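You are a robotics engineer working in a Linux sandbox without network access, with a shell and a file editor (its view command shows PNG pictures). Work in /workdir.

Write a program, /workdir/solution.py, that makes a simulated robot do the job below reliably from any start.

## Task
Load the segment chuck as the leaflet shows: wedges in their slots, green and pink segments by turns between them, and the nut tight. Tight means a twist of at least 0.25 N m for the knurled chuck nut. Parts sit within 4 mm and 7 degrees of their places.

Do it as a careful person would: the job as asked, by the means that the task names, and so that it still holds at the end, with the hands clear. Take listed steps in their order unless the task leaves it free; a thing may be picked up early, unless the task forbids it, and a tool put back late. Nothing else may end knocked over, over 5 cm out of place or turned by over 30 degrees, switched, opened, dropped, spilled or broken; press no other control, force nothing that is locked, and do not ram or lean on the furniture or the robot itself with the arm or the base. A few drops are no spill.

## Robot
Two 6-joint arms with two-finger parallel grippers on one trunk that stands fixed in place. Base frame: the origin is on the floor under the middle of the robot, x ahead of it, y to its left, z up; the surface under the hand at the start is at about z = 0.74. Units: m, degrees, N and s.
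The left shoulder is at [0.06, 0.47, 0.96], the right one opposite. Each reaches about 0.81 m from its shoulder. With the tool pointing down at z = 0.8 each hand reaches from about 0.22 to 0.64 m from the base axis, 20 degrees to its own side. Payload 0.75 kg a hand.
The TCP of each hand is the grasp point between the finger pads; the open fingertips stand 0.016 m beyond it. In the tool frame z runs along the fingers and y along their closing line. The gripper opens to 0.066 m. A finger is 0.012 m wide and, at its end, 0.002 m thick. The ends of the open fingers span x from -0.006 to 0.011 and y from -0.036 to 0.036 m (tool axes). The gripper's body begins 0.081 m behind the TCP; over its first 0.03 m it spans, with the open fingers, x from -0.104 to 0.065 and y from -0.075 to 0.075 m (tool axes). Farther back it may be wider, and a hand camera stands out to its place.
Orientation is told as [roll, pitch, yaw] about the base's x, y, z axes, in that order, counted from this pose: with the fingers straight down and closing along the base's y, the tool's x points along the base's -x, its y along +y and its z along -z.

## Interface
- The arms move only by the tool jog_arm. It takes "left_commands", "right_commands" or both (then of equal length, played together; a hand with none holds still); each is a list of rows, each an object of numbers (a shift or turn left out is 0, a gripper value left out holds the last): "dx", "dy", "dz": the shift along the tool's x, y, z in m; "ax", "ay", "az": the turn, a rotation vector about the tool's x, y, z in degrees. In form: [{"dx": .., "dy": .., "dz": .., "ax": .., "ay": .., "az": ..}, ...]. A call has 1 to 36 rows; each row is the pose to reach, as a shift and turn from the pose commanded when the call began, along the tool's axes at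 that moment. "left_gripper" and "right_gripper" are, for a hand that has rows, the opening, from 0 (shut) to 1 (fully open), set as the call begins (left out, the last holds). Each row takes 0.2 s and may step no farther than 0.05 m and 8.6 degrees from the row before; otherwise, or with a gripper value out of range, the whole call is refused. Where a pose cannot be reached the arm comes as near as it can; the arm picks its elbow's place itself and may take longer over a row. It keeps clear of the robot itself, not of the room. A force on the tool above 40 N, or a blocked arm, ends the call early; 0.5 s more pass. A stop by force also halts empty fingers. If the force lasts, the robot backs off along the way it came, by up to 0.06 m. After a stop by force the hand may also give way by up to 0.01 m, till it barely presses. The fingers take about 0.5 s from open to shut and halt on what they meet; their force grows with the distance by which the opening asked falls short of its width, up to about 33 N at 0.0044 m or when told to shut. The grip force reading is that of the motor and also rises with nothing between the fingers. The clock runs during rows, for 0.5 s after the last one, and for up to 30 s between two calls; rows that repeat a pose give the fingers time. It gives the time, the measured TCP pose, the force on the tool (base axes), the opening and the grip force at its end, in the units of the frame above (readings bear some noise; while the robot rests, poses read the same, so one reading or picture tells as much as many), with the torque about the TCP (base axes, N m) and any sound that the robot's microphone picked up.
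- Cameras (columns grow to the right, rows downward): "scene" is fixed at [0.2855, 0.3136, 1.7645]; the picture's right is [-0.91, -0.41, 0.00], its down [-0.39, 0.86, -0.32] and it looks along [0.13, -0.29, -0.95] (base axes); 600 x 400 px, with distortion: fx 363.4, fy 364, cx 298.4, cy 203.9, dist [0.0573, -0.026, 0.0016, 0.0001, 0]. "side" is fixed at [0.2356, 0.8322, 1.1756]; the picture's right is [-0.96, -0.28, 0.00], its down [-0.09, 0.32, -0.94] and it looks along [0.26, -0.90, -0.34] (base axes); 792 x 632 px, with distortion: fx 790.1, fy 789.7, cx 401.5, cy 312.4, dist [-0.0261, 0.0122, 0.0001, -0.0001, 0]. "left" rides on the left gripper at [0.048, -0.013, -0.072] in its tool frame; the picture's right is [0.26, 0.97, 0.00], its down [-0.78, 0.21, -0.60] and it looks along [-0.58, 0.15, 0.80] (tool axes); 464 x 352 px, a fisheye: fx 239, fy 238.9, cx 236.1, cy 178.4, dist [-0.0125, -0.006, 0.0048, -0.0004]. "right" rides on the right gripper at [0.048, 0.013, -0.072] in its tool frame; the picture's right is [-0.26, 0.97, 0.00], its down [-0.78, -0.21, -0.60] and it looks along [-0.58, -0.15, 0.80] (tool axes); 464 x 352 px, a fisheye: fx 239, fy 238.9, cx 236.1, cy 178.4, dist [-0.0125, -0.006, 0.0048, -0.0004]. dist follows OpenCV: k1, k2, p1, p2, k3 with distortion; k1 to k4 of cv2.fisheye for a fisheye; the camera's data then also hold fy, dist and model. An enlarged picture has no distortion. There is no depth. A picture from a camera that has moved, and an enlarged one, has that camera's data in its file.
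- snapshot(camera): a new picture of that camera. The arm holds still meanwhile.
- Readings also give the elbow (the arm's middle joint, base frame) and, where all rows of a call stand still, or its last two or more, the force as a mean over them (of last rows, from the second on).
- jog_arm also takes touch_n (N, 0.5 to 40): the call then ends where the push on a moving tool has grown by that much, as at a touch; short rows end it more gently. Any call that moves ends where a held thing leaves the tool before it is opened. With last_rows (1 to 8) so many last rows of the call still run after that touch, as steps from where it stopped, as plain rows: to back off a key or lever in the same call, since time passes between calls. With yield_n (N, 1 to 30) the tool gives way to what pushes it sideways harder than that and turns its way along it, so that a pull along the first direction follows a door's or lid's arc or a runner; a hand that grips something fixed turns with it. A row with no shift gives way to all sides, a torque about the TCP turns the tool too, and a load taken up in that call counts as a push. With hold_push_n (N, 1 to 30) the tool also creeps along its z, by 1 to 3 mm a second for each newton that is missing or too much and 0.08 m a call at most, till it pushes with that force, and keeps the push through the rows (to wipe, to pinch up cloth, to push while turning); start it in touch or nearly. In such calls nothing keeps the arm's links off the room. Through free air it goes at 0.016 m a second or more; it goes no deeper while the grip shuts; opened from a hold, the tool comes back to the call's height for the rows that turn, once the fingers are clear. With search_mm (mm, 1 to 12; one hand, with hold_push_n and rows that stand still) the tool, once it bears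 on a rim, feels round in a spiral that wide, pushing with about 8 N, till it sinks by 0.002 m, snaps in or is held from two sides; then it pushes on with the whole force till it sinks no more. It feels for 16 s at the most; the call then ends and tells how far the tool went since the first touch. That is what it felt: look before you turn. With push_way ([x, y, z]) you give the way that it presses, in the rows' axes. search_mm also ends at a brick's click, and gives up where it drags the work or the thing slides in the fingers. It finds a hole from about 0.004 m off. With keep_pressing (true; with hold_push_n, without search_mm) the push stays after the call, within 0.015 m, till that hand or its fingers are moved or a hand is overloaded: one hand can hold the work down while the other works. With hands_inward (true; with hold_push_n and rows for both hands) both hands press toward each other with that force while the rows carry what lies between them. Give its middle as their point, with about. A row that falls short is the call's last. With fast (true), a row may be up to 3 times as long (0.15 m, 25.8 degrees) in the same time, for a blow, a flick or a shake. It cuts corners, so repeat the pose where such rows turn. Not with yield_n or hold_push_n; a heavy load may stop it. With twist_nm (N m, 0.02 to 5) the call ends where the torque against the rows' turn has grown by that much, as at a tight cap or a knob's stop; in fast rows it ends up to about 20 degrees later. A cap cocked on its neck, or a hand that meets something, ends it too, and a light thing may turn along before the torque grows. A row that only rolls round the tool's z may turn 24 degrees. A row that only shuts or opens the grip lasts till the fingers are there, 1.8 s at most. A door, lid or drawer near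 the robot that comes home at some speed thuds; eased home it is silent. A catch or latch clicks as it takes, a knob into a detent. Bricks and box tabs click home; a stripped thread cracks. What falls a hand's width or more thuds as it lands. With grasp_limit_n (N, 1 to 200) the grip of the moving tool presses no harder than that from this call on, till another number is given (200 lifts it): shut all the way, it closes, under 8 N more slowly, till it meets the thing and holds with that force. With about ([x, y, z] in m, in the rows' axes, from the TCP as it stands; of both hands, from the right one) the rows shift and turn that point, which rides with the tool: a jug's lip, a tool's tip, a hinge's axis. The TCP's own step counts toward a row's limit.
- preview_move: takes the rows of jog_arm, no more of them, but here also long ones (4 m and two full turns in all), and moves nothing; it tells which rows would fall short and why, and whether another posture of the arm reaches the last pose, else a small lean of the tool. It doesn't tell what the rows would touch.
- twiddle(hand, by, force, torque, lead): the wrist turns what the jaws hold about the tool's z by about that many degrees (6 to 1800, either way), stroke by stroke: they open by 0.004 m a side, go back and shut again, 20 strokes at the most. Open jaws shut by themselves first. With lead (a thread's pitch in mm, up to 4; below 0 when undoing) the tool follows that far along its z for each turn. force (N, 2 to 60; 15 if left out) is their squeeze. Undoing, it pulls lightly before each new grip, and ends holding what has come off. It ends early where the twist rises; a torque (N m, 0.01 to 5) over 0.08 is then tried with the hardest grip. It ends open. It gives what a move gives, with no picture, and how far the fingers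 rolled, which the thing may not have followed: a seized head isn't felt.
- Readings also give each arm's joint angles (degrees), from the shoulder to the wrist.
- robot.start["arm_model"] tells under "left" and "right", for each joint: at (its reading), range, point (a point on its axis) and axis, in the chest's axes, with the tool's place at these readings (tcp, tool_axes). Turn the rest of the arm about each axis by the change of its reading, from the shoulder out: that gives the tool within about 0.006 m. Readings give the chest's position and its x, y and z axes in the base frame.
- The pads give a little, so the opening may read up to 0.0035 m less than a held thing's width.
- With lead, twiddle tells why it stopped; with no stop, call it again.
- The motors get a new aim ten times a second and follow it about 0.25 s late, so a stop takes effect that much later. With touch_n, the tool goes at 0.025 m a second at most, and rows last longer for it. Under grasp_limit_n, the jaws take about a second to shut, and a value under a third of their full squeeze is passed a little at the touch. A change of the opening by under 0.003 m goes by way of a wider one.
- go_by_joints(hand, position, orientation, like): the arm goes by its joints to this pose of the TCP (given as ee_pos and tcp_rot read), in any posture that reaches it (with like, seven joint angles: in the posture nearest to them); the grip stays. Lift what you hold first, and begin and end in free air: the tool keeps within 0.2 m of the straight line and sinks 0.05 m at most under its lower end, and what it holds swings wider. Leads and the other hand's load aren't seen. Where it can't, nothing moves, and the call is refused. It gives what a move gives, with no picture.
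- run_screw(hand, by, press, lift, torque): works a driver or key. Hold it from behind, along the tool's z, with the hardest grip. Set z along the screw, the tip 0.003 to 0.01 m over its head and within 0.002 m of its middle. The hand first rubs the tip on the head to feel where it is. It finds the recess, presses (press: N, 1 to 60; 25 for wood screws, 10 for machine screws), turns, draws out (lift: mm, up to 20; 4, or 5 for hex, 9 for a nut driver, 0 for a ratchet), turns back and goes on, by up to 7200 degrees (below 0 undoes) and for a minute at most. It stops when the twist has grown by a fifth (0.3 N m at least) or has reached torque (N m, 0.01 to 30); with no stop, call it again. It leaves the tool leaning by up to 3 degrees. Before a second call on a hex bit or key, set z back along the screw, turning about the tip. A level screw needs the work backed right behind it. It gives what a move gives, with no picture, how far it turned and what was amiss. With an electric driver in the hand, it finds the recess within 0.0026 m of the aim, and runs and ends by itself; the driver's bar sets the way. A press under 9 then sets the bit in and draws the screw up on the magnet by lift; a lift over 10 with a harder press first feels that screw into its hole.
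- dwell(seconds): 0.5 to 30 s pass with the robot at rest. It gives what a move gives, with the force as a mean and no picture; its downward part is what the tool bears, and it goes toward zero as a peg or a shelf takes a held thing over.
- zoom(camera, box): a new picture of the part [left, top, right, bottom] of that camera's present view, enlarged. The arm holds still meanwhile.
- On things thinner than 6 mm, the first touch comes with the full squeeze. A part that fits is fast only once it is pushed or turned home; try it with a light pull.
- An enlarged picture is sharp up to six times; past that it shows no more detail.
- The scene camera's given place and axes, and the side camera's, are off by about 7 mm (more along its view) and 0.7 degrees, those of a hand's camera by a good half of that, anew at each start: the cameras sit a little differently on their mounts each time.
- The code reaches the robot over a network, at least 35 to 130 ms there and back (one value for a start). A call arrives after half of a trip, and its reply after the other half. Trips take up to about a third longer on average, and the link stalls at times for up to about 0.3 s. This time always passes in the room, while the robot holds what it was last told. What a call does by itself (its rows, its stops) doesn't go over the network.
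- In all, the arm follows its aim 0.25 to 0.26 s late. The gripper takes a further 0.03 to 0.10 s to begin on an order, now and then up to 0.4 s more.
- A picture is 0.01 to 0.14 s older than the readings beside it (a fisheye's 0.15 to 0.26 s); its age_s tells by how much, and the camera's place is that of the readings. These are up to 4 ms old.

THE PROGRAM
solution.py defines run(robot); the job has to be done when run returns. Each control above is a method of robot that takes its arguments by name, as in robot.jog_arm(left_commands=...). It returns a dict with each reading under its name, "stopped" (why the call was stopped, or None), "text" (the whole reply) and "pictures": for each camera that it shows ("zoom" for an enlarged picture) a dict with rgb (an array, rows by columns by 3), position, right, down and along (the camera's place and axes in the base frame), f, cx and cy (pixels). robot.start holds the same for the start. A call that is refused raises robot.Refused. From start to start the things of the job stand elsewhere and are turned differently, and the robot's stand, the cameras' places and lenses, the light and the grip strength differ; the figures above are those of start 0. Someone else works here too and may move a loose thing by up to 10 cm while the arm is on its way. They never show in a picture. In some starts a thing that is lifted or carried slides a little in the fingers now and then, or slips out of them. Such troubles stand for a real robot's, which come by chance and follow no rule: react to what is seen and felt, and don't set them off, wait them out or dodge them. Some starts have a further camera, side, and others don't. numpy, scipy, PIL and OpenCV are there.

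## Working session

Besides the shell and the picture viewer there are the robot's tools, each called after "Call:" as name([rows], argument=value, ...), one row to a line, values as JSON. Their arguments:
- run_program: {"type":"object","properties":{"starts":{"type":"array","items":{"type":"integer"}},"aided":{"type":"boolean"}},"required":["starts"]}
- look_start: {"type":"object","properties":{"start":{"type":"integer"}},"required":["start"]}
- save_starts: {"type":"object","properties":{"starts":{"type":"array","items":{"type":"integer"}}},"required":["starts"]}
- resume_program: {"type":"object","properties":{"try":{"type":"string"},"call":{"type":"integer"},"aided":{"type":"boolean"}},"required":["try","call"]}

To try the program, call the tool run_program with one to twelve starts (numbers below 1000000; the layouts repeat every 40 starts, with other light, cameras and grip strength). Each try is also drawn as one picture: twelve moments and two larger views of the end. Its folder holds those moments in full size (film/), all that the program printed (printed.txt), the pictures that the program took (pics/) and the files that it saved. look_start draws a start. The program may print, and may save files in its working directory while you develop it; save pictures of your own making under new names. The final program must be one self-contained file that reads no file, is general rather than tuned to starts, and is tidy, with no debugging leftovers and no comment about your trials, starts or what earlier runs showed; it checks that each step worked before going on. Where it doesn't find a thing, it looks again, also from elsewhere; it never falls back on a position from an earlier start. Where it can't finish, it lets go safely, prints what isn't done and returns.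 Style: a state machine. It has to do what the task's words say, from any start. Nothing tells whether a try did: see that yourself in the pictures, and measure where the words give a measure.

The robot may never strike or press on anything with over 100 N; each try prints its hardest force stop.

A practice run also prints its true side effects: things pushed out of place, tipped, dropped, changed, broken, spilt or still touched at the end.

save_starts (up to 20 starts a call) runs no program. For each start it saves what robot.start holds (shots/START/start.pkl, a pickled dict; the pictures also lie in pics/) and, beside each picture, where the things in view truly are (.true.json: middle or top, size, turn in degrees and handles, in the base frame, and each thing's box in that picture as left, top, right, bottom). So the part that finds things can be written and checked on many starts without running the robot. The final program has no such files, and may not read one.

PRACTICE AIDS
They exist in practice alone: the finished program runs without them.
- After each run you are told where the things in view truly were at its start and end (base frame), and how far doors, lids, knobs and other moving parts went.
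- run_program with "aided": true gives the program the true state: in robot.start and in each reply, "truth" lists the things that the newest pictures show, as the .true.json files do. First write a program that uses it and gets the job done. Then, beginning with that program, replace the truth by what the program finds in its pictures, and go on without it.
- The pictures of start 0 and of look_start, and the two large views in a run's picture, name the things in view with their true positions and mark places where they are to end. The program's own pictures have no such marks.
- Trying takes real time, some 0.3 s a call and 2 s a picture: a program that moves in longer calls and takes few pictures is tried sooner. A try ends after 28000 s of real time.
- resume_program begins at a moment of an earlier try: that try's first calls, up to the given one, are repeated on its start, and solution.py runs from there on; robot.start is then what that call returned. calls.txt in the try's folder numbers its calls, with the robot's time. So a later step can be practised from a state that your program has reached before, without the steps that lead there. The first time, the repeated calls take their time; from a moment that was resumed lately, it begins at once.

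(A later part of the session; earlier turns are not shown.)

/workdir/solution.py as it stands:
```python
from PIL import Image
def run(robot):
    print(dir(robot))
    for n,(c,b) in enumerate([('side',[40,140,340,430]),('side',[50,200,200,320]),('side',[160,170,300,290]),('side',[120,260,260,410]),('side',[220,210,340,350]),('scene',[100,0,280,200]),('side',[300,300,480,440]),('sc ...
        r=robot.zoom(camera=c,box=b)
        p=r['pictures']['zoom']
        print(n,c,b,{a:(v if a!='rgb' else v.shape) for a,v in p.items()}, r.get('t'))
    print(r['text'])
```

```bash
cd /workdir; cat > survey.py <<'E'
import pickle,json,numpy as np
from PIL import Image
for s in range(40):
    d=pickle.load(open(f'shots/{s}/start.pkl','rb'))
    T=json.load(open(f'shots/{s}/pics/000_scene.true.json'))['things']
    b=[t for t in T if t['name']=='chuck body'][0]
    def rng(n):
        a=np.array([t['centre'] for t in T if n in t['name']])
        return f"{n[:5]}{len(a)} x{a[:,0].min():.2f}-{a[:,0].max():.2f} y{a[:,1].min():.2f}-{a[:,1].max():.2f}" if len(a)>1 else f"{n} {a[0,0]:.2f},{a[0,1]:.2f}" if len(a) else n+' none'
    print(s,'body',b['centre'],b['yaw'],rng('wedge'),rng('segment'),rng('plate'),rng('collar'),rng('nut'),len(T))
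sizes={}
for s in range(40):
    d=pickle.load(open(f'shots/{s}/start.pkl','rb'))
    T=json.load(open(f'shots/{s}/pics/000_scene.true.json'))['things']
    for t in T: sizes.setdefault(t['name'],set()).add((tuple(t['size']),t['tilt'],tuple(t['foot_top_z'])))
    p=d['pictures']
    print(s,list(p),p['scene']['position'],p['scene']['along'],p['scene']['f'],p['scene']['rgb'].shape,p['left']['f'],p['left']['rgb'].shape, p['side']['position'] if 'side' in p else '',d['chest position'])
for k,v in sizes.items(): print(k,v)
E
python3 survey.py
```

```text
0 body [0.514, -0.072, 0.787] -78.0 wedge6 x0.32-0.61 y-0.38--0.23 segme6 x0.42-0.65 y0.10-0.36 plate 0.36,0.23 collar 0.34,-0.16 nut 0.44,-0.39 16
1 body [0.411, 0.049, 0.787] -140.0 wedge6 x0.37-0.59 y-0.29--0.13 segme6 x0.29-0.53 y0.22-0.39 plate 0.30,0.42 collar 0.47,-0.39 nut 0.27,-0.23 16
2 body [0.469, -0.046, 0.787] -116.0 wedge6 x0.34-0.61 y-0.43--0.23 segme6 x0.33-0.69 y0.14-0.34 plate 0.37,0.30 collar 0.65,-0.36 nut 0.34,-0.37 16
3 body [0.51, -0.098, 0.787] -93.0 wedge6 x0.50-0.61 y-0.49--0.27 segme6 x0.41-0.71 y0.07-0.30 plate 0.40,0.30 collar 0.37,-0.20 nut 0.39,-0.35 16
4 body [0.453, 0.018, 0.787] -88.0 wedge6 x0.29-0.55 y-0.38--0.14 segme6 x0.34-0.59 y0.17-0.40 plate 0.28,-0.00 collar 0.34,-0.45 nut 0.42,-0.22 16
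5 body [0.477, -0.065, 0.787] 116.0 wedge6 x0.45-0.64 y-0.44--0.23 segme6 x0.46-0.61 y0.13-0.36 plate 0.37,0.19 collar 0.37,-0.28 nut 0.31,-0.34 16
6 body [0.369, 0.055, 0.787] 82.0 wedge6 x0.37-0.54 y-0.33--0.11 segme6 x0.41-0.52 y0.23-0.47 plate 0.29,0.33 collar 0.49,-0.12 nut 0.27,-0.14 16
7 body [0.506, -0.036, 0.787] 18.0 wedge6 x0.40-0.67 y-0.44--0.20 segme6 x0.34-0.65 y0.02-0.35 plate 0.34,0.21 collar 0.33,-0.19 nut 0.29,-0.29 16
8 body [0.4, -0.14, 0.787] 106.0 wedge6 x0.40-0.56 y-0.48--0.32 segme6 x0.46-0.58 y-0.02-0.26 plate 0.35,0.09 collar 0.33,-0.44 nut 0.44,-0.49 16
9 body [0.489, -0.153, 0.787] 106.0 wedge6 x0.42-0.62 y-0.52--0.33 segme6 x0.34-0.61 y0.02-0.23 plate 0.33,0.09 collar 0.68,-0.37 nut 0.29,-0.41 16
10 body [0.516, -0.074, 0.787] 88.0 wedge6 x0.44-0.72 y-0.38--0.22 segme6 x0.41-0.75 y0.09-0.36 plate 0.37,0.13 collar 0.36,-0.06 nut 0.45,-0.32 16
11 body [0.512, -0.032, 0.787] -176.0 wedge6 x0.37-0.61 y-0.44--0.20 segme6 x0.38-0.63 y0.14-0.37 plate 0.30,0.01 collar 0.32,-0.43 nut 0.49,-0.21 16
12 body [0.482, 0.037, 0.787] 109.0 wedge6 x0.44-0.62 y-0.30--0.15 segme6 x0.35-0.68 y0.21-0.48 plate 0.32,0.33 collar 0.34,-0.30 nut 0.31,-0.24 16
13 body [0.435, 0.004, 0.787] 168.0 wedge6 x0.31-0.59 y-0.36--0.18 segme6 x0.39-0.62 y0.19-0.43 plate 0.28,0.33 collar 0.57,-0.19 nut 0.34,-0.35 16
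14 body [0.412, -0.091, 0.787] -86.0 wedge6 x0.36-0.62 y-0.48--0.26 segme6 x0.32-0.53 y0.09-0.32 plate 0.32,0.28 collar 0.31,-0.44 nut 0.33,-0.36 16
15 body [0.443, -0.002, 0.787] -96.0 wedge6 x0.40-0.59 y-0.40--0.16 segme6 x0.40-0.57 y0.17-0.42 plate 0.28,0.21 collar 0.28,-0.31 nut 0.35,-0.34 16
16 body [0.398, 0.029, 0.787] 177.0 wedge6 x0.45-0.64 y-0.29--0.09 segme6 x0.47-0.59 y0.20-0.48 plate 0.37,0.41 collar 0.40,-0.14 nut 0.44,-0.31 16
17 body [0.367, -0.099, 0.787] -137.0 wedge6 x0.34-0.55 y-0.47--0.20 segme6 x0.42-0.60 y0.08-0.31 plate 0.29,0.20 collar 0.50,-0.54 nut 0.45,-0.39 16
18 body [0.495, 0.025, 0.787] -84.0 wedge6 x0.40-0.74 y-0.37--0.15 segme6 x0.51-0.64 y0.19-0.41 plate 0.40,0.31 collar 0.36,-0.23 nut 0.49,-0.28 16
19 body [0.4, -0.047, 0.787] -110.0 wedge6 x0.37-0.64 y-0.46--0.22 segme6 x0.42-0.63 y0.06-0.34 plate 0.35,0.29 collar 0.72,-0.39 nut 0.33,-0.31 16
20 body [0.4, -0.096, 0.787] -173.0 wedge6 x0.30-0.54 y-0.48--0.28 segme6 x0.35-0.56 y0.10-0.31 plate 0.31,0.26 collar 0.60,-0.37 nut 0.33,-0.40 16
21 body [0.444, -0.088, 0.787] 111.0 wedge6 x0.46-0.64 y-0.48--0.28 segme6 x0.34-0.62 y0.05-0.30 plate 0.36,0.15 collar 0.36,-0.52 nut 0.31,-0.36 16
22 body [0.456, -0.005, 0.787] -28.0 wedge6 x0.47-0.64 y-0.40--0.17 segme6 x0.45-0.69 y0.18-0.41 plate 0.36,0.41 collar 0.32,-0.28 nut 0.39,-0.20 16
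23 body [0.546, -0.062, 0.787] -84.0 wedge6 x0.39-0.68 y-0.44--0.22 segme6 x0.50-0.68 y0.13-0.34 plate 0.35,0.18 collar 0.69,-0.17 nut 0.38,-0.33 16
24 body [0.436, -0.047, 0.787] -94.0 wedge6 x0.38-0.57 y-0.43--0.22 segme6 x0.44-0.65 y0.13-0.36 plate 0.29,0.19 collar 0.34,-0.29 nut 0.36,-0.36 16
25 body [0.419, -0.104, 0.787] 131.0 wedge6 x0.38-0.61 y-0.48--0.28 segme6 x0.35-0.70 y0.09-0.24 plate 0.39,0.20 collar 0.33,-0.48 nut 0.30,-0.39 16
26 body [0.552, -0.092, 0.787] -70.0 wedge6 x0.37-0.61 y-0.47--0.15 segme6 x0.50-0.63 y0.09-0.34 plate 0.37,0.27 collar 0.34,0.06 nut 0.38,-0.40 16
27 body [0.437, -0.044, 0.787] 90.0 wedge6 x0.34-0.60 y-0.39--0.18 segme6 x0.42-0.58 y0.13-0.34 plate 0.32,0.29 collar 0.59,-0.10 nut 0.34,-0.30 16
28 body [0.443, -0.014, 0.787] 93.0 wedge6 x0.29-0.60 y-0.36--0.19 segme6 x0.35-0.54 y0.15-0.41 plate 0.30,0.32 collar 0.26,-0.18 nut 0.33,-0.34 16
29 body [0.487, -0.066, 0.787] -13.0 wedge6 x0.31-0.64 y-0.34--0.23 segme6 x0.41-0.59 y0.13-0.40 plate 0.35,0.26 collar 0.31,-0.08 nut 0.32,-0.34 16
30 body [0.525, 0.027, 0.787] -99.0 wedge6 x0.34-0.62 y-0.38--0.14 segme6 x0.46-0.65 y0.20-0.36 plate 0.36,0.26 collar 0.36,0.02 nut 0.33,-0.34 16
31 body [0.458, -0.003, 0.787] 104.0 wedge6 x0.49-0.67 y-0.37--0.19 segme6 x0.41-0.62 y0.17-0.41 plate 0.36,0.37 collar 0.37,-0.18 nut 0.42,-0.26 16
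32 body [0.419, -0.045, 0.787] 116.0 wedge6 x0.35-0.57 y-0.44--0.23 segme6 x0.34-0.59 y0.15-0.40 plate 0.39,0.37 collar 0.60,-0.47 nut 0.32,-0.36 16
33 body [0.465, 0.015, 0.787] 169.0 wedge6 x0.38-0.55 y-0.37--0.14 segme6 x0.36-0.59 y0.19-0.39 plate 0.32,0.42 collar 0.31,0.00 nut 0.28,-0.23 16
34 body [0.524, -0.155, 0.787] -126.0 wedge6 x0.39-0.67 y-0.52--0.33 segme6 x0.43-0.73 y0.03-0.28 plate 0.40,0.17 collar 0.37,-0.47 nut 0.52,-0.42 16
35 body [0.368, -0.127, 0.787] 82.0 wedge6 x0.35-0.53 y-0.47--0.17 segme6 x0.41-0.55 y-0.02-0.30 plate 0.28,0.14 collar 0.55,-0.23 nut 0.42,-0.28 16
36 body [0.557, 0.041, 0.787] -180.0 wedge6 x0.40-0.62 y-0.34--0.12 segme6 x0.49-0.61 y0.19-0.40 plate 0.39,0.43 collar 0.39,0.14 nut 0.40,-0.20 16
37 body [0.463, -0.072, 0.787] -102.0 wedge6 x0.40-0.58 y-0.42--0.23 segme6 x0.48-0.59 y0.11-0.37 plate 0.34,0.17 collar 0.68,-0.50 nut 0.30,-0.27 16
38 body [0.475, -0.051, 0.787] -94.0 wedge6 x0.33-0.62 y-0.43--0.20 segme6 x0.46-0.69 y0.11-0.39 plate 0.35,0.19 collar 0.63,-0.39 nut 0.45,-0.37 16
39 body [0.583, -0.011, 0.787] -3.0 wedge6 x0.42-0.67 y-0.35--0.15 segme6 x0.45-0.67 y0.16-0.38 plate 0.39,0.02 collar 0.42,-0.46 nut 0.40,-0.32 16
0 ['scene', 'right', 'left', 'side'] [0.2855 0.3136 1.7645] [ 0.1339 -0.2941 -0.9463] 363.4 (400, 600, 3) 239.0 (352, 464, 3) [0.2356 0.8322 1.1756] [-0.0001, -0.0001, 0.9601]
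1 ['scene', 'right', 'left', 'side'] [0.6614 0.0074 1.8425] [-0.279   0.0433 -0.9593] 512.7 (400, 600, 3) 239.0 (352, 464, 3) [ 0.1503 -0.8577  1.1079] [0.0001, -0.0001, 0.9599]
2 ['scene', 'right', 'left', 'side'] [ 0.2497 -0.3424  1.7866] [ 0.2166  0.2453 -0.9449] 362.7 (400, 600, 3) 239.0 (352, 464, 3) [0.0349 0.7565 1.1753] [0.0002, 0.0001, 0.96]
3 ['scene', 'right', 'left', 'side'] [ 0.2337 -0.1872  1.8463] [ 0.1902  0.0997 -0.9767] 479.3 (400, 600, 3) 239.0 (352, 464, 3) [ 0.2913 -1.2705  1.4018] [0.0, -0.0001, 0.9599]
4 ['scene', 'right', 'left', 'side'] [ 0.1555 -0.1661  1.8647] [ 0.2372  0.0862 -0.9676] 375.8 (400, 600, 3) 239.0 (352, 464, 3) [ 0.0234 -0.9045  1.098 ] [-0.0, 0.0002, 0.96]
5 ['scene', 'right', 'left', 'side'] [0.4378 0.197  1.8503] [ 0.025  -0.1597 -0.9869] 344.9 (400, 600, 3) 239.0 (352, 464, 3) [0.1498 0.8353 1.1135] [-0.0002, 0.0, 0.9601]
6 ['scene', 'right', 'left', 'side'] [0.1462 0.3555 1.8134] [ 0.1931 -0.2082 -0.9588] 346.6 (400, 600, 3) 239.0 (352, 464, 3) [0.1308 1.3422 1.1199] [0.0, 0.0, 0.96]
7 ['scene', 'right', 'left', 'side'] [ 0.6347 -0.1093  2.2079] [-0.1523  0.0797 -0.9851] 504.5 (400, 600, 3) 239.0 (352, 464, 3) [0.2628 0.788  1.3084] [-0.0001, 0.0001, 0.9599]
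8 ['scene', 'right', 'left', 'side'] [0.4956 0.0924 1.8131] [-0.1143 -0.1673 -0.9793] 409.2 (400, 600, 3) 239.0 (352, 464, 3) [ 0.1846 -0.978   1.0895] [0.0001, -0.0001, 0.96]
9 ['scene', 'right', 'left', 'side'] [ 0.193  -0.4154  1.7811] [ 0.1688  0.3005 -0.9387] 401.0 (400, 600, 3) 239.0 (352, 464, 3) [ 0.4147 -1.0309  1.1171] [0.0, -0.0001, 0.96]
10 ['scene', 'right', 'left', 'side'] [0.7153 0.1176 1.8279] [-0.2392 -0.0743 -0.9681] 472.8 (400, 600, 3) 239.0 (352, 464, 3) [0.1202 0.8286 1.0894] [0.0001, -0.0, 0.9601]
11 ['scene', 'right', 'left', 'side'] [ 0.7677 -0.1131  1.8045] [-0.3339  0.1091 -0.9363] 428.7 (400, 600, 3) 239.0 (352, 464, 3) [-0.0951 -1.0743  1.4022] [0.0, -0.0001, 0.9601]
12 ['scene', 'right', 'left', 'side'] [ 0.2603 -0.2076  1.775 ] [ 0.2148  0.3005 -0.9293] 347.1 (400, 600, 3) 239.0 (352, 464, 3) [0.0129 0.8253 1.2537] [0.0, -0.0, 0.9601]
13 ['scene', 'right', 'left', 'side'] [0.4864 0.1395 1.8759] [-0.1172 -0.0482 -0.9919] 453.9 (400, 600, 3) 239.0 (352, 464, 3) [0.2722 0.9593 1.1159] [0.0002, 0.0, 0.9601]
14 ['scene', 'right', 'left', 'side'] [-0.0138  0.0773  2.1366] [ 0.3389 -0.0855 -0.9369] 534.1 (400, 600, 3) 239.0 (352, 464, 3) [0.1257 0.7413 1.3015] [-0.0001, -0.0001, 0.96]
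15 ['scene', 'right', 'left', 'side'] [ 0.4746 -0.1665  1.8373] [-0.0739  0.1871 -0.9796] 344.1 (400, 600, 3) 239.0 (352, 464, 3) [0.2237 0.8987 1.1397] [0.0001, -0.0001, 0.9602]
16 ['scene', 'right', 'left', 'side'] [0.6536 0.0718 1.8401] [-0.245   0.0317 -0.969 ] 474.1 (400, 600, 3) 239.0 (352, 464, 3) [ 0.25   -0.76    1.2878] [0.0, -0.0, 0.9601]
17 ['scene', 'right', 'left', 'side'] [ 0.6124 -0.1752  1.8617] [-0.2017  0.1208 -0.972 ] 396.7 (400, 600, 3) 239.0 (352, 464, 3) [ 0.0067 -0.9334  1.2565] [-0.0001, -0.0, 0.96]
18 ['scene', 'right', 'left', 'side'] [0.3955 0.0738 1.8733] [ 4.000e-04 -1.260e-02 -9.999e-01] 465.9 (400, 600, 3) 239.0 (352, 464, 3) [0.1173 0.8503 1.2156] [-0.0001, 0.0001, 0.9601]
19 ['scene', 'right', 'left', 'side'] [0.4633 0.178  1.8494] [-0.0372 -0.1923 -0.9806] 371.8 (400, 600, 3) 239.0 (352, 464, 3) [-0.1011 -1.1056  1.4403] [-0.0002, -0.0, 0.9598]
20 ['scene', 'right', 'left', 'side'] [0.4543 0.0514 1.8541] [-0.1424 -0.106  -0.9841] 407.2 (400, 600, 3) 239.0 (352, 464, 3) [-0.0999 -1.1799  1.4139] [-0.0002, 0.0, 0.96]
21 ['scene', 'right', 'left', 'side'] [0.1465 0.0679 1.8179] [ 0.2062 -0.1319 -0.9696] 334.9 (400, 600, 3) 239.0 (352, 464, 3) [ 0.3434 -1.0051  1.1709] [0.0001, 0.0002, 0.9599]
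22 ['scene', 'right', 'left', 'side'] [0.2201 0.3369 1.8141] [ 0.2455 -0.2192 -0.9443] 363.7 (400, 600, 3) 239.0 (352, 464, 3) [0.1699 0.92   1.1445] [-0.0001, -0.0001, 0.9599]
23 ['scene', 'right', 'left', 'side'] [ 0.1963 -0.3393  2.1201] [ 0.2203  0.2192 -0.9505] 511.2 (400, 600, 3) 239.0 (352, 464, 3) [ 0.0118 -0.7624  1.2009] [0.0001, 0.0001, 0.96]
24 ['scene', 'right', 'left', 'side'] [ 0.4615 -0.2318  1.8398] [-0.0555  0.2146 -0.9751] 323.6 (400, 600, 3) 239.0 (352, 464, 3) [ 0.1506 -0.8401  1.2746] [0.0001, -0.0001, 0.9602]
25 ['scene', 'right', 'left', 'side'] [ 0.5336 -0.0122  1.8422] [-0.0526 -0.1047 -0.9931] 350.1 (400, 600, 3) 239.0 (352, 464, 3) [ 0.071  -0.8928  1.252 ] [0.0, -0.0, 0.96]
26 ['scene', 'right', 'left', 'side'] [ 0.2608 -0.3116  1.8079] [ 0.2243  0.2319 -0.9465] 351.6 (400, 600, 3) 239.0 (352, 464, 3) [ 0.2446 -1.2827  1.2426] [0.0, 0.0001, 0.9601]
27 ['scene', 'right', 'left', 'side'] [ 0.6569 -0.136   1.8072] [-0.2511  0.1464 -0.9568] 402.9 (400, 600, 3) 239.0 (352, 464, 3) [0.154  0.8631 1.072 ] [-0.0, 0.0, 0.9601]
28 ['scene', 'right', 'left', 'side'] [0.0089 0.2411 1.8332] [ 0.3472 -0.2149 -0.9128] 529.3 (400, 600, 3) 239.0 (352, 464, 3) [0.1555 0.9159 1.306 ] [-0.0001, 0.0, 0.9601]
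29 ['scene', 'right', 'left', 'side'] [0.1423 0.1662 1.7931] [ 0.3155 -0.1611 -0.9352] 447.8 (400, 600, 3) 239.0 (352, 464, 3) [ 0.079  -0.793   1.0752] [-0.0001, -0.0001, 0.9599]
30 ['scene', 'right', 'left', 'side'] [ 0.2499 -0.1371  1.8352] [ 0.1961  0.0613 -0.9787] 451.8 (400, 600, 3) 239.0 (352, 464, 3) [ 0.2598 -0.8611  1.2353] [-0.0002, -0.0, 0.9599]
31 ['scene', 'right', 'left', 'side'] [0.6302 0.2419 1.8214] [-0.221  -0.1752 -0.9594] 427.1 (400, 600, 3) 239.0 (352, 464, 3) [-0.1552  1.0756  1.3312] [-0.0, 0.0001, 0.9601]
32 ['scene', 'right', 'left', 'side'] [0.1401 0.253  1.8512] [ 0.2463 -0.2375 -0.9396] 451.7 (400, 600, 3) 239.0 (352, 464, 3) [-0.0039 -0.9195  1.0838] [0.0001, -0.0001, 0.9599]
33 ['scene', 'right', 'left', 'side'] [ 0.698  -0.1447  1.8322] [-0.2982  0.1685 -0.9395] 427.7 (400, 600, 3) 239.0 (352, 464, 3) [ 0.2598 -0.8651  1.097 ] [0.0, 0.0002, 0.9602]
34 ['scene', 'right', 'left', 'side'] [ 0.326  -0.2959  1.824 ] [ 0.2303  0.1362 -0.9636] 437.3 (400, 600, 3) 239.0 (352, 464, 3) [-0.2664  0.3994  1.1222] [-0.0001, -0.0, 0.9601]
35 ['scene', 'right', 'left', 'side'] [0.1702 0.2061 1.7663] [ 0.2203 -0.3061 -0.9262] 428.6 (400, 600, 3) 239.0 (352, 464, 3) [ 0.1205 -0.9262  1.0954] [-0.0001, 0.0001, 0.96]
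36 ['scene', 'right', 'left', 'side'] [0.1926 0.3516 1.8127] [ 0.2174 -0.2689 -0.9383] 382.6 (400, 600, 3) 239.0 (352, 464, 3) [ 0.2792 -0.8181  1.2284] [-0.0001, -0.0001, 0.9601]
37 ['scene', 'right', 'left', 'side'] [ 0.4955 -0.1365  1.9291] [-0.0774  0.079  -0.9939] 324.5 (400, 600, 3) 239.0 (352, 464, 3) [0.1154 1.1682 1.3743] [0.0001, -0.0001, 0.9599]
38 ['scene', 'right', 'left', 'side'] [0.2097 0.3016 1.8073] [ 0.1453 -0.2607 -0.9544] 354.8 (400, 600, 3) 239.0 (352, 464, 3) [0.2822 0.8862 1.2045] [0.0001, 0.0001, 0.96]
39 ['scene', 'right', 'left', 'side'] [ 0.241  -0.2919  1.8184] [ 0.2662  0.226  -0.9371] 417.4 (400, 600, 3) 239.0 (352, 464, 3) [0.1326 1.1099 1.4405] [-0.0, 0.0, 0.9601]
chuck body {((0.2, 0.2, 0.094), 0, (0.74, 0.834))}
brass wedge {((0.051, 0.027, 0.03), 0, (0.74, 0.77))}
coarse grinding segment {((0.026, 0.064, 0.085), 0, (0.74, 0.825))}
fine grinding segment {((0.026, 0.064, 0.085), 0, (0.74, 0.825))}
clamp plate {((0.112, 0.112, 0.026), 0, (0.74, 0.766))}
thrust collar {((0.029, 0.03, 0.009), 0, (0.74, 0.749))}
knurled chuck nut {((0.042, 0.042, 0.019), 0, (0.74, 0.759))}
```

```bash
cd /workdir; mkdir -p tmp; python3 -c "
import pickle,numpy as np
from PIL import Image
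ims=[pickle.load(open(f'shots/{s}/start.pkl','rb'))['pictures']['scene']['rgb'] for s in [1,2,3,6,8,14,21,24,34]]
Image.fromarray(np.vstack([np.hstack(ims[i*3:i*3+3]) for i in range(3)])).save('tmp/m.png')
"
```

```text
(no output)
```

View /workdir/tmp/m.png

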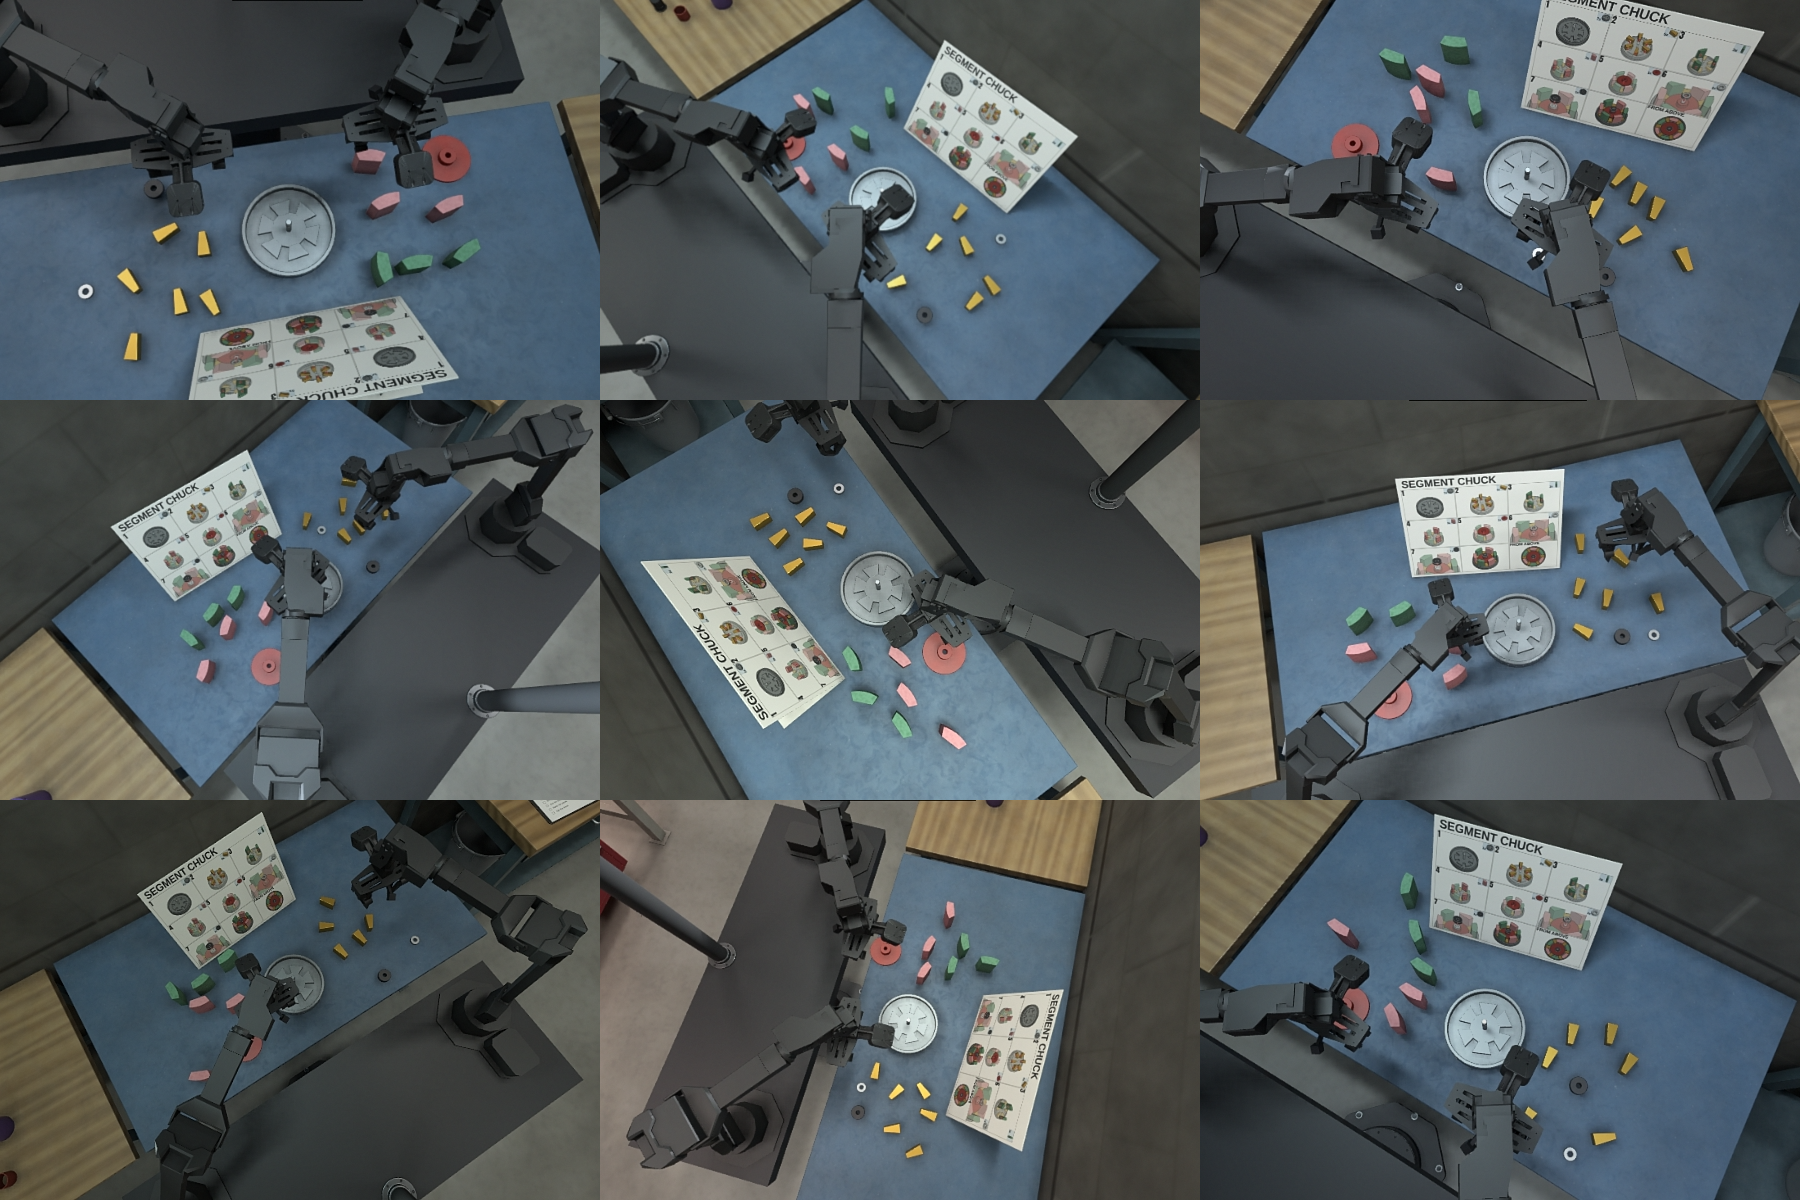

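```bash
cd /workdir; cat > survey2.py <<'E'
import pickle,json,numpy as np
for s in range(40):
    T=json.load(open(f'shots/{s}/pics/000_scene.true.json'))['things']
    P=np.array([t['centre'][:2] for t in T]);N=[t['name'] for t in T]
    dl=np.hypot(P[:,0]-.06,P[:,1]-.47);dr=np.hypot(P[:,0]-.06,P[:,1]+.47)
    w=[i for i,n in enumerate(N) if 'wedge' in n];g=[i for i,n in enumerate(N) if 'segm' in n]
    D=np.linalg.norm(P[:,None]-P[None],axis=2)+np.eye(16)
    c=N.index('thrust collar');n=N.index('knurled chuck nut');p=N.index('clamp plate')
    print(s,f'body L{dl[0]:.2f} R{dr[0]:.2f} | wedgeR',np.round(np.sort(dr[w])[-3:],2),'segL',np.round(np.sort(dl[g])[-3:],2),f'plateL {dl[p]:.2f} collar {min(dl[c],dr[c]):.2f} nut {dr[n]:.2f} min:{min(dl.min(),dr.min()):.2f}| to body {D[0].min():.3f} ww {D[np.ix_(w,w)].min():.3f} gg {D[np.ix_(g,g)].min():.3f}')
E
python3 survey2.py
```

```text
0 body L0.71 R0.60 | wedgeR [0.52 0.56 0.6 ] segL [0.58 0.62 0.63] plateL 0.39 collar 0.42 nut 0.38 min:0.33| to body 0.173 ww 0.076 gg 0.079
1 body L0.55 R0.63 | wedgeR [0.54 0.56 0.58] segL [0.47 0.5  0.53] plateL 0.24 collar 0.42 nut 0.32 min:0.24| to body 0.183 ww 0.064 gg 0.068
2 body L0.66 R0.59 | wedgeR [0.49 0.52 0.6 ] segL [0.51 0.58 0.7 ] plateL 0.35 collar 0.60 nut 0.30 min:0.30| to body 0.184 ww 0.068 gg 0.064
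3 body L0.72 R0.58 | wedgeR [0.53 0.55 0.58] segL [0.61 0.66 0.7 ] plateL 0.38 collar 0.41 nut 0.35 min:0.35| to body 0.167 ww 0.052 gg 0.064
4 body L0.60 R0.63 | wedgeR [0.52 0.54 0.54] segL [0.53 0.54 0.57] plateL 0.52 collar 0.28 nut 0.44 min:0.28| to body 0.158 ww 0.083 gg 0.089
5 body L0.68 R0.58 | wedgeR [0.51 0.58 0.62] segL [0.56 0.6  0.64] plateL 0.41 collar 0.36 nut 0.28 min:0.28| to body 0.168 ww 0.076 gg 0.065
6 body L0.52 R0.61 | wedgeR [0.49 0.5  0.61] segL [0.45 0.48 0.5 ] plateL 0.27 collar 0.55 nut 0.39 min:0.27| to body 0.174 ww 0.063 gg 0.062
7 body L0.67 R0.62 | wedgeR [0.54 0.58 0.62] segL [0.54 0.61 0.67] plateL 0.38 collar 0.39 nut 0.29 min:0.29| to body 0.163 ww 0.088 gg 0.088
8 body L0.70 R0.47 | wedgeR [0.48 0.5  0.51] segL [0.59 0.66 0.7 ] plateL 0.48 collar 0.27 nut 0.38 min:0.27| to body 0.189 ww 0.071 gg 0.069
9 body L0.76 R0.53 | wedgeR [0.52 0.56 0.56] segL [0.63 0.65 0.68] plateL 0.47 collar 0.63 nut 0.24 min:0.24| to body 0.189 ww 0.070 gg 0.063
10 body L0.71 R0.60 | wedgeR [0.59 0.63 0.67] segL [0.63 0.69 0.73] plateL 0.46 collar 0.51 nut 0.41 min:0.41| to body 0.154 ww 0.074 gg 0.110
11 body L0.68 R0.63 | wedgeR [0.49 0.51 0.6 ] segL [0.55 0.62 0.65] plateL 0.52 collar 0.26 nut 0.50 min:0.26| to body 0.181 ww 0.099 gg 0.090
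12 body L0.60 R0.66 | wedgeR [0.55 0.58 0.6 ] segL [0.55 0.56 0.63] plateL 0.30 collar 0.32 nut 0.34 min:0.30| to body 0.186 ww 0.070 gg 0.066
13 body L0.60 R0.60 | wedgeR [0.5  0.5  0.55] segL [0.55 0.57 0.59] plateL 0.26 collar 0.58 nut 0.30 min:0.26| to body 0.213 ww 0.076 gg 0.089
14 body L0.66 R0.52 | wedgeR [0.46 0.48 0.57] segL [0.52 0.54 0.56] plateL 0.33 collar 0.25 nut 0.29 min:0.25| to body 0.173 ww 0.083 gg 0.067
15 body L0.61 R0.60 | wedgeR [0.47 0.55 0.6 ] segL [0.48 0.53 0.55] plateL 0.34 collar 0.27 nut 0.32 min:0.27| to body 0.160 ww 0.065 gg 0.083
16 body L0.56 R0.60 | wedgeR [0.59 0.6  0.62] segL [0.49 0.54 0.55] plateL 0.32 collar 0.48 nut 0.41 min:0.32| to body 0.169 ww 0.051 gg 0.067
17 body L0.65 R0.48 | wedgeR [0.48 0.49 0.56] segL [0.55 0.59 0.67] plateL 0.35 collar 0.45 nut 0.40 min:0.30| to body 0.196 ww 0.065 gg 0.086
18 body L0.62 R0.66 | wedgeR [0.6  0.65 0.7 ] segL [0.58 0.58 0.63] plateL 0.38 collar 0.39 nut 0.48 min:0.38| to body 0.188 ww 0.087 gg 0.051
19 body L0.62 R0.54 | wedgeR [0.44 0.55 0.59] segL [0.53 0.62 0.65] plateL 0.35 collar 0.66 nut 0.31 min:0.31| to body 0.177 ww 0.080 gg 0.063
20 body L0.66 R0.51 | wedgeR [0.43 0.48 0.51] segL [0.5  0.54 0.62] plateL 0.32 collar 0.55 nut 0.28 min:0.28| to body 0.214 ww 0.075 gg 0.078
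21 body L0.68 R0.54 | wedgeR [0.53 0.53 0.59] segL [0.59 0.62 0.7 ] plateL 0.44 collar 0.30 nut 0.27 min:0.27| to body 0.192 ww 0.067 gg 0.067
22 body L0.62 R0.61 | wedgeR [0.53 0.6  0.66] segL [0.53 0.55 0.63] plateL 0.31 collar 0.32 nut 0.42 min:0.31| to body 0.196 ww 0.066 gg 0.062
23 body L0.72 R0.63 | wedgeR [0.58 0.58 0.65] segL [0.57 0.65 0.69] plateL 0.41 collar 0.70 nut 0.35 min:0.35| to body 0.182 ww 0.076 gg 0.069
24 body L0.64 R0.57 | wedgeR [0.5  0.53 0.54] segL [0.53 0.56 0.64] plateL 0.36 collar 0.34 nut 0.32 min:0.32| to body 0.177 ww 0.074 gg 0.094
25 body L0.68 R0.51 | wedgeR [0.52 0.54 0.55] segL [0.59 0.68 0.68] plateL 0.42 collar 0.27 nut 0.25 min:0.25| to body 0.181 ww 0.071 gg 0.076
26 body L0.75 R0.62 | wedgeR [0.54 0.56 0.56] segL [0.62 0.63 0.69] plateL 0.37 collar 0.49 nut 0.33 min:0.33| to body 0.187 ww 0.068 gg 0.063
27 body L0.64 R0.57 | wedgeR [0.51 0.51 0.59] segL [0.5  0.55 0.62] plateL 0.32 collar 0.65 nut 0.33 min:0.32| to body 0.155 ww 0.081 gg 0.074
28 body L0.62 R0.60 | wedgeR [0.48 0.52 0.55] segL [0.48 0.51 0.54] plateL 0.28 collar 0.36 nut 0.30 min:0.28| to body 0.185 ww 0.064 gg 0.084
29 body L0.69 R0.59 | wedgeR [0.52 0.58 0.63] segL [0.54 0.54 0.6 ] plateL 0.36 collar 0.46 nut 0.30 min:0.30| to body 0.181 ww 0.081 gg 0.077
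30 body L0.64 R0.68 | wedgeR [0.53 0.57 0.61] segL [0.56 0.6  0.62] plateL 0.36 collar 0.54 nut 0.30 min:0.30| to body 0.165 ww 0.115 gg 0.061
31 body L0.62 R0.61 | wedgeR [0.6  0.61 0.67] segL [0.54 0.55 0.62] plateL 0.32 collar 0.42 nut 0.41 min:0.32| to body 0.179 ww 0.067 gg 0.084
32 body L0.63 R0.56 | wedgeR [0.52 0.52 0.53] segL [0.47 0.55 0.58] plateL 0.35 collar 0.54 nut 0.28 min:0.28| to body 0.201 ww 0.057 gg 0.095
33 body L0.61 R0.63 | wedgeR [0.51 0.52 0.57] segL [0.49 0.54 0.58] plateL 0.26 collar 0.53 nut 0.33 min:0.26| to body 0.154 ww 0.065 gg 0.092
34 body L0.78 R0.56 | wedgeR [0.56 0.57 0.61] segL [0.66 0.68 0.73] plateL 0.45 collar 0.31 nut 0.46 min:0.31| to body 0.173 ww 0.082 gg 0.067
35 body L0.67 R0.46 | wedgeR [0.44 0.45 0.56] segL [0.54 0.58 0.69] plateL 0.40 collar 0.54 nut 0.40 min:0.33| to body 0.160 ww 0.075 gg 0.092
36 body L0.66 R0.71 | wedgeR [0.55 0.59 0.66] segL [0.55 0.56 0.61] plateL 0.33 collar 0.47 nut 0.44 min:0.33| to body 0.157 ww 0.089 gg 0.077
37 body L0.68 R0.57 | wedgeR [0.5  0.53 0.55] segL [0.55 0.59 0.61] plateL 0.41 collar 0.62 nut 0.31 min:0.31| to body 0.171 ww 0.060 gg 0.076
38 body L0.67 R0.59 | wedgeR [0.48 0.49 0.61] segL [0.56 0.57 0.68] plateL 0.40 collar 0.58 nut 0.40 min:0.37| to body 0.162 ww 0.074 gg 0.069
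39 body L0.71 R0.70 | wedgeR [0.57 0.58 0.67] segL [0.59 0.6  0.61] plateL 0.56 collar 0.36 nut 0.37 min:0.36| to body 0.151 ww 0.082 gg 0.064
```

```bash
cd /workdir; mkdir -p dev; cat > dev/base0.py <<'E'
import numpy as np, pickle, cv2, time
from scipy.spatial.transform import Rotation as Rot
R0=np.diag([-1.,1.,-1.])
def rpy2R(r): return Rot.from_euler('xyz',r,degrees=True).as_matrix()@R0
def R2rpy(R): return Rot.from_matrix(R@R0).as_euler('xyz',degrees=True)
def rv(v): return Rot.from_rotvec(v).as_matrix()
def logR(R): return Rot.from_matrix(R).as_rotvec()
LOG=[]
def save():
    pickle.dump(LOG,open('log.pkl','wb'))
class Arm:
    def __init__(s,robot,name):
        s.robot=robot;s.name=name;s.read(robot.start);s.cp=s.p.copy();s.cR=s.R.copy()
    def read(s,r):
        s.r=r;s.p=np.array(r[s.name+'_ee_pos']);s.R=rpy2R(r[s.name+'_tcp_rot']);s.q=np.array(r[s.name+'_joint angles'])
    def go(s,p,R=None,grip=None,step=.03,astep=6,hold=0,tag='',**kw):
        R=s.cR if R is None else R;p=np.array(p,float)
        while True:
            d=s.cR.T@(p-s.cp);w=np.degrees(logR(s.cR.T@R))
            n=max(1,int(np.ceil(max(np.linalg.norm(d)/step,np.linalg.norm(w)/astep))))
            m=min(n,36-hold)
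            rows=[dict(zip(('dx','dy','dz','ax','ay','az'),map(float,np.r_[d,w]*(i+1)/n))) for i in range(m)]
            rows+=[rows[-1]]*hold
            a={s.name+'_commands':rows}
            if grip is not None: a[s.name+'_gripper']=grip
            r=s.robot.jog_arm(**a,**kw)
            s.cp=s.cp+s.cR@d*m/n;s.cR=s.cR@rv(np.radians(w)*m/n)
            s.read(r)
            LOG.append(dict(kind='jog',arm=s.name,cp=s.cp.copy(),cR=s.cR.copy(),r=r,tag=tag))
            print(tag,s.name,'t',r['t'],'cmd',np.round(s.cp,4),'err mm',np.round((s.p-s.cp)*1e3,1),'deg',np.round(np.degrees(logR(s.R@s.cR.T)),1),'F',r[s.name+'_force'],'gap',r[s.name+'_finger_gap'],r[s.name+'_grip_force'],r['stopped'],list(r.get('pictures',{})))
            if m==n or r['stopped']: return r
def snap(robot,c,tag=''):
    r=robot.snapshot(camera=c);LOG.append(dict(kind='snap',cam=c,r=r,tag=tag));return r
def zoom(robot,c,box,tag=''):
    r=robot.zoom(camera=c,box=[int(b) for b in box]);LOG.append(dict(kind='zoom',cam=c,r=r,tag=tag));return r
def proj(pic,P):
    X=(np.atleast_2d(P)-pic['position'])@np.array([pic['right'],pic['down'],pic['along']]).T
    return np.c_[X[:,0]/X[:,2]*pic['f']+pic['cx'],X[:,1]/X[:,2]*pic['f']+pic['cy']]
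def zoomat(robot,c,P,h,tag=''):
    u=proj(robot.start['pictures'][c],P)[0]
    return zoom(robot,c,[u[0]-h*1.25,u[1]-h,u[0]+h*1.25,u[1]+h],tag)
E
cat > dev/e1.py <<'E'
def run(robot):
    try: main(robot)
    finally: save()
def main(robot):
    import os; print(os.getcwd(), os.listdir('.'), os.path.exists('/workdir/dev'))
    print(list(robot.start))
    L=Arm(robot,'left');R=Arm(robot,'right')
    C=np.array([.367,-.099,.74])
    r=L.go([.3,.4,1.0],rpy2R([0,0,0]));print(r['text']);print(list(r))
    R.go([.3,-.4,1.0],rpy2R([0,0,0]))
    r=snap(robot,'scene');print(r['text'],list(r))
    zoomat(robot,'scene',C+[0,0,.03],42,'chuck')
    zoomat(robot,'side',C+[0,0,.04],70,'chuck')
    print(robot.preview_move(right_commands=[dict(dx=-.45,dz=.2)])['text'])
    print(robot.preview_move(right_commands=[dict(dx=0)]))
    for yaw in (0,60,120,-60):
        Rt=rpy2R([0,0,yaw])
        R.go(C+[0,0,.17]+Rt[:,0]*.04,Rt,hold=2)
        r=snap(robot,'right','yaw%d'%yaw)
        r=zoom(robot,'right',[120,60,350,290],'yaw%d'%yaw)
        if yaw in(0,60): zoomat(robot,'side',R.p+[0,0,.05],100,'grip')
    Rt=rpy2R([0,0,0])
    R.go(C+[0,0,.17],Rt)
    for g in (.5,0):
        R.go(C+[0,0,.17],Rt,grip=g,hold=3)
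        snap(robot,'right','g%.1f'%g)
        zoomat(robot,'side',R.p+[0,0,.05],100,'grip')
    R.go(C+[0,0,.12],Rt,grip=1)
    R.go(C+[0,0,.12]+(R.cp-R.p),Rt,hold=2)
    snap(robot,'right')
    R.go(R.cp+[0,0,-.05],Rt,step=.01,hold=2)
    snap(robot,'right')
    R.go(R.cp,Rt,grip=0,hold=4)
    for i in range(5):
        r=R.go(R.cp+[0,-.015,0],Rt,step=.003,hold=2)
    print(r['text'])
    snap(robot,'side')
    R.go(R.cp,Rt,grip=1,hold=4)
    R.go(R.cp+[0,0,.1],Rt)
E
cat dev/base0.py dev/e1.py > solution.py
```

```text
(no output)
```

Call:
run_program(starts=[17])

```text
start 17: the program ran to its end; ended at 50 s after 42 calls; force stops 0; side effects: none; picture: runs/004_start17/film.png
truly, at the start (base frame, m): chuck body middle [0.367, -0.099, 0.787], turned -137.0 degrees; brass wedge middle [0.552, -0.196, 0.755], turned -14.0 degrees; coarse grinding segment middle [0.521, 0.1, 0.782], turned 150.0 degrees; brass wedge middle [0.537, -0.382, 0.755], turned -21.0 degrees; fine grinding segment middle [0.416, 0.095, 0.782], turned -146.0 degrees; brass wedge middle [0.537, -0.447, 0.755], turned 31.0 degrees; coarse grinding segment middle [0.605, 0.082, 0.782], turned 163.0 degrees; brass wedge middle [0.418, -0.288, 0.755], turned 38.0 degrees; fine grinding segment middle [0.463, 0.205, 0.782], turned -160.0 degrees; brass wedge middle [0.335, -0.363, 0.755], turned 4.0 degrees; coarse grinding segment middle [0.584, 0.29, 0.782], turned -174.0 degrees; brass wedge middle [0.46, -0.469, 0.755], turned 11.0 degrees; fine grinding segment middle [0.449, 0.314, 0.782], turned 151.0 degrees; clamp plate middle [0.289, 0.205, 0.753], turned -80.0 degrees; thrust collar middle [0.501, -0.542, 0.744], turned 171.0 degrees; knurled chuck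 nut middle [0.453, -0.389, 0.749], turned 84.0 degrees
truly, at the end (base frame, m): chuck body middle [0.351, -0.151, 0.787], turned -134.0 degrees; brass wedge middle [0.552, -0.196, 0.755], turned -14.0 degrees; coarse grinding segment middle [0.521, 0.1, 0.782], turned 150.0 degrees; brass wedge middle [0.537, -0.382, 0.755], turned -21.0 degrees; fine grinding segment middle [0.416, 0.095, 0.782], turned -146.0 degrees; brass wedge middle [0.537, -0.447, 0.755], turned 31.0 degrees; coarse grinding segment middle [0.605, 0.082, 0.782], turned 163.0 degrees; brass wedge middle [0.418, -0.288, 0.755], turned 38.0 degrees; fine grinding segment middle [0.463, 0.205, 0.782], turned -160.0 degrees; brass wedge middle [0.335, -0.363, 0.755], turned 4.0 degrees; coarse grinding segment middle [0.584, 0.29, 0.782], turned -174.0 degrees; brass wedge middle [0.46, -0.469, 0.755], turned 11.0 degrees; fine grinding segment middle [0.449, 0.314, 0.782], turned 151.0 degrees; clamp plate middle [0.289, 0.205, 0.753], turned -80.0 degrees; thrust collar middle [0.501, -0.542, 0.744], turned 171.0 degrees; knurled chuck nut middle [0.453, -0.389, 0.749], turned 84.0 degrees
0.367 -0.099  0.91 ] err mm [-0.8  1.6 -8.4] deg [-1.2  0.3 -0.1] F [3.3, 2.3, -1.1] gap 0.033 0.0 None []
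 right t 28.6 cmd [ 0.367 -0.099  0.91 ] err mm [-0.5  1.  -8. ] deg [-1.1  0.5 -0.1] F [1.2, 2.5, -1.8] gap 0.0001 25.8 None []
 right t 29.8 cmd [ 0.367 -0.099  0.86 ] err mm [0.8 2.5 5.4] deg [ 0.2 -0.7  0. ] F [0.0, 0.4, 0.2] gap 0.0657 0.0 None []
 right t 30.9 cmd [ 0.3662 -0.1015  0.8546] err mm [0.1 2.8 3.9] deg [ 0.2 -0.6  0. ] F [0.3, 1.5, 0.1] gap 0.0657 0.0 None []
 right t 33.2 cmd [ 0.3662 -0.1015  0.8046] err mm [1.5 2.9 3.9] deg [ 0.2 -0.7 -0.1] F [0.1, 0.2, 0.8] gap 0.0657 0.0 None []
 right t 35.3 cmd [ 0.3662 -0.1015  0.8046] err mm [1.  6.3 3.7] deg [ 0.8 -0.7  0. ] F [-0.3, 1.0, -0.3] gap 0.0112 33.2 None []
 right t 37.4 cmd [ 0.3662 -0.1165  0.8046] err mm [ 0.6 20.8  3.9] deg [ 2.1 -1.7  0.6] F [11.5, 20.1, -0.1] gap 0.0112 33.0 None []
 right t 39.5 cmd [ 0.3662 -0.1315  0.8046] err mm [-4.8 23.9  4. ] deg [ 2.  -1.4  1.4] F [7.4, 20.2, -0.7] gap 0.0112 33.7 None []
 right t 41.7 cmd [ 0.3662 -0.1465  0.8046] err mm [-8.3 28.5  4. ] deg [ 2.3 -1.6  2. ] F [7.0, 22.6, 0.4] gap 0.0112 33.1 None []
 right t 43.9 cmd [ 0.3662 -0.1615  0.8046] err mm [-11.1  31.5   4.1] deg [ 2.3 -1.4  2.4] F [5.3, 21.8, 0.3] gap 0.0112 33.0 None []
 right t 46.2 cmd [ 0.3662 -0.1765  0.8046] err mm [-12.6  31.7   4.2] deg [ 2.2 -1.2  2.5] F [4.0, 20.5, -0.2] gap 0.0112 32.3 None []
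t: 46.2
left_ee_pos: [0.2977, 0.4001, 0.9983]
left_tcp_rot: [-0.9, 0.0, 0.1]
left_force: [1.1, -0.3, 0.1]
left_mean force: [0.6, -0.48, 0.04]
left_moment: [-0.01, 0.0, 0.02]
left_finger_gap: 0.0657
left_grip_force: 0.1
left_joint angles: [15.6, -19.9, 0.0, 122.3, 0.9, 77.4, 15.5]
left_elbow: [0.0145, 0.483, 1.2591]
right_ee_pos: [0.3536, -0.1448, 0.8088]
right_tcp_rot: [2.2, -1.2, 2.5]
right_force: [4.0, 20.5, -0.2]
right_mean force: [3.07, 20.51, 0.13]
right_moment: [-0.32, 0.03, -0.05]
right_finger_gap: 0.0112
right_grip_force: 32.3
right_joint angles: [47.6, 28.5, 0.0, 100.1, 1.0, 49.1, 44.3]
right_elbow: [0.1913, -0.3251, 1.1946]
right joints allow a turn about the tool's z of: [130.0, -220.0]
chest position: [-0.0001, 0.0004, 0.96]
chest axes: [[1.0, 0.0, 0.0], [0.0, 1.0, -0.0004], [0.0, 0.0004, 1.0]]
 right t 48.1 cmd [ 0.3662 -0.1765  0.8046] err mm [-12.7  32.5   4.2] deg [ 2.3 -1.1  2.5] F [-0.4, -1.3, -0.2] gap 0.0657 0.0 None []
 right t 49.5 cmd [ 0.3662 -0.1765  0.9046] err mm [-5.2 -6.  -9.6] deg [ 1.6 -0.3  2.2] F [-0.1, 0.6, -1.2] gap 0.0657 0.1 None []
```

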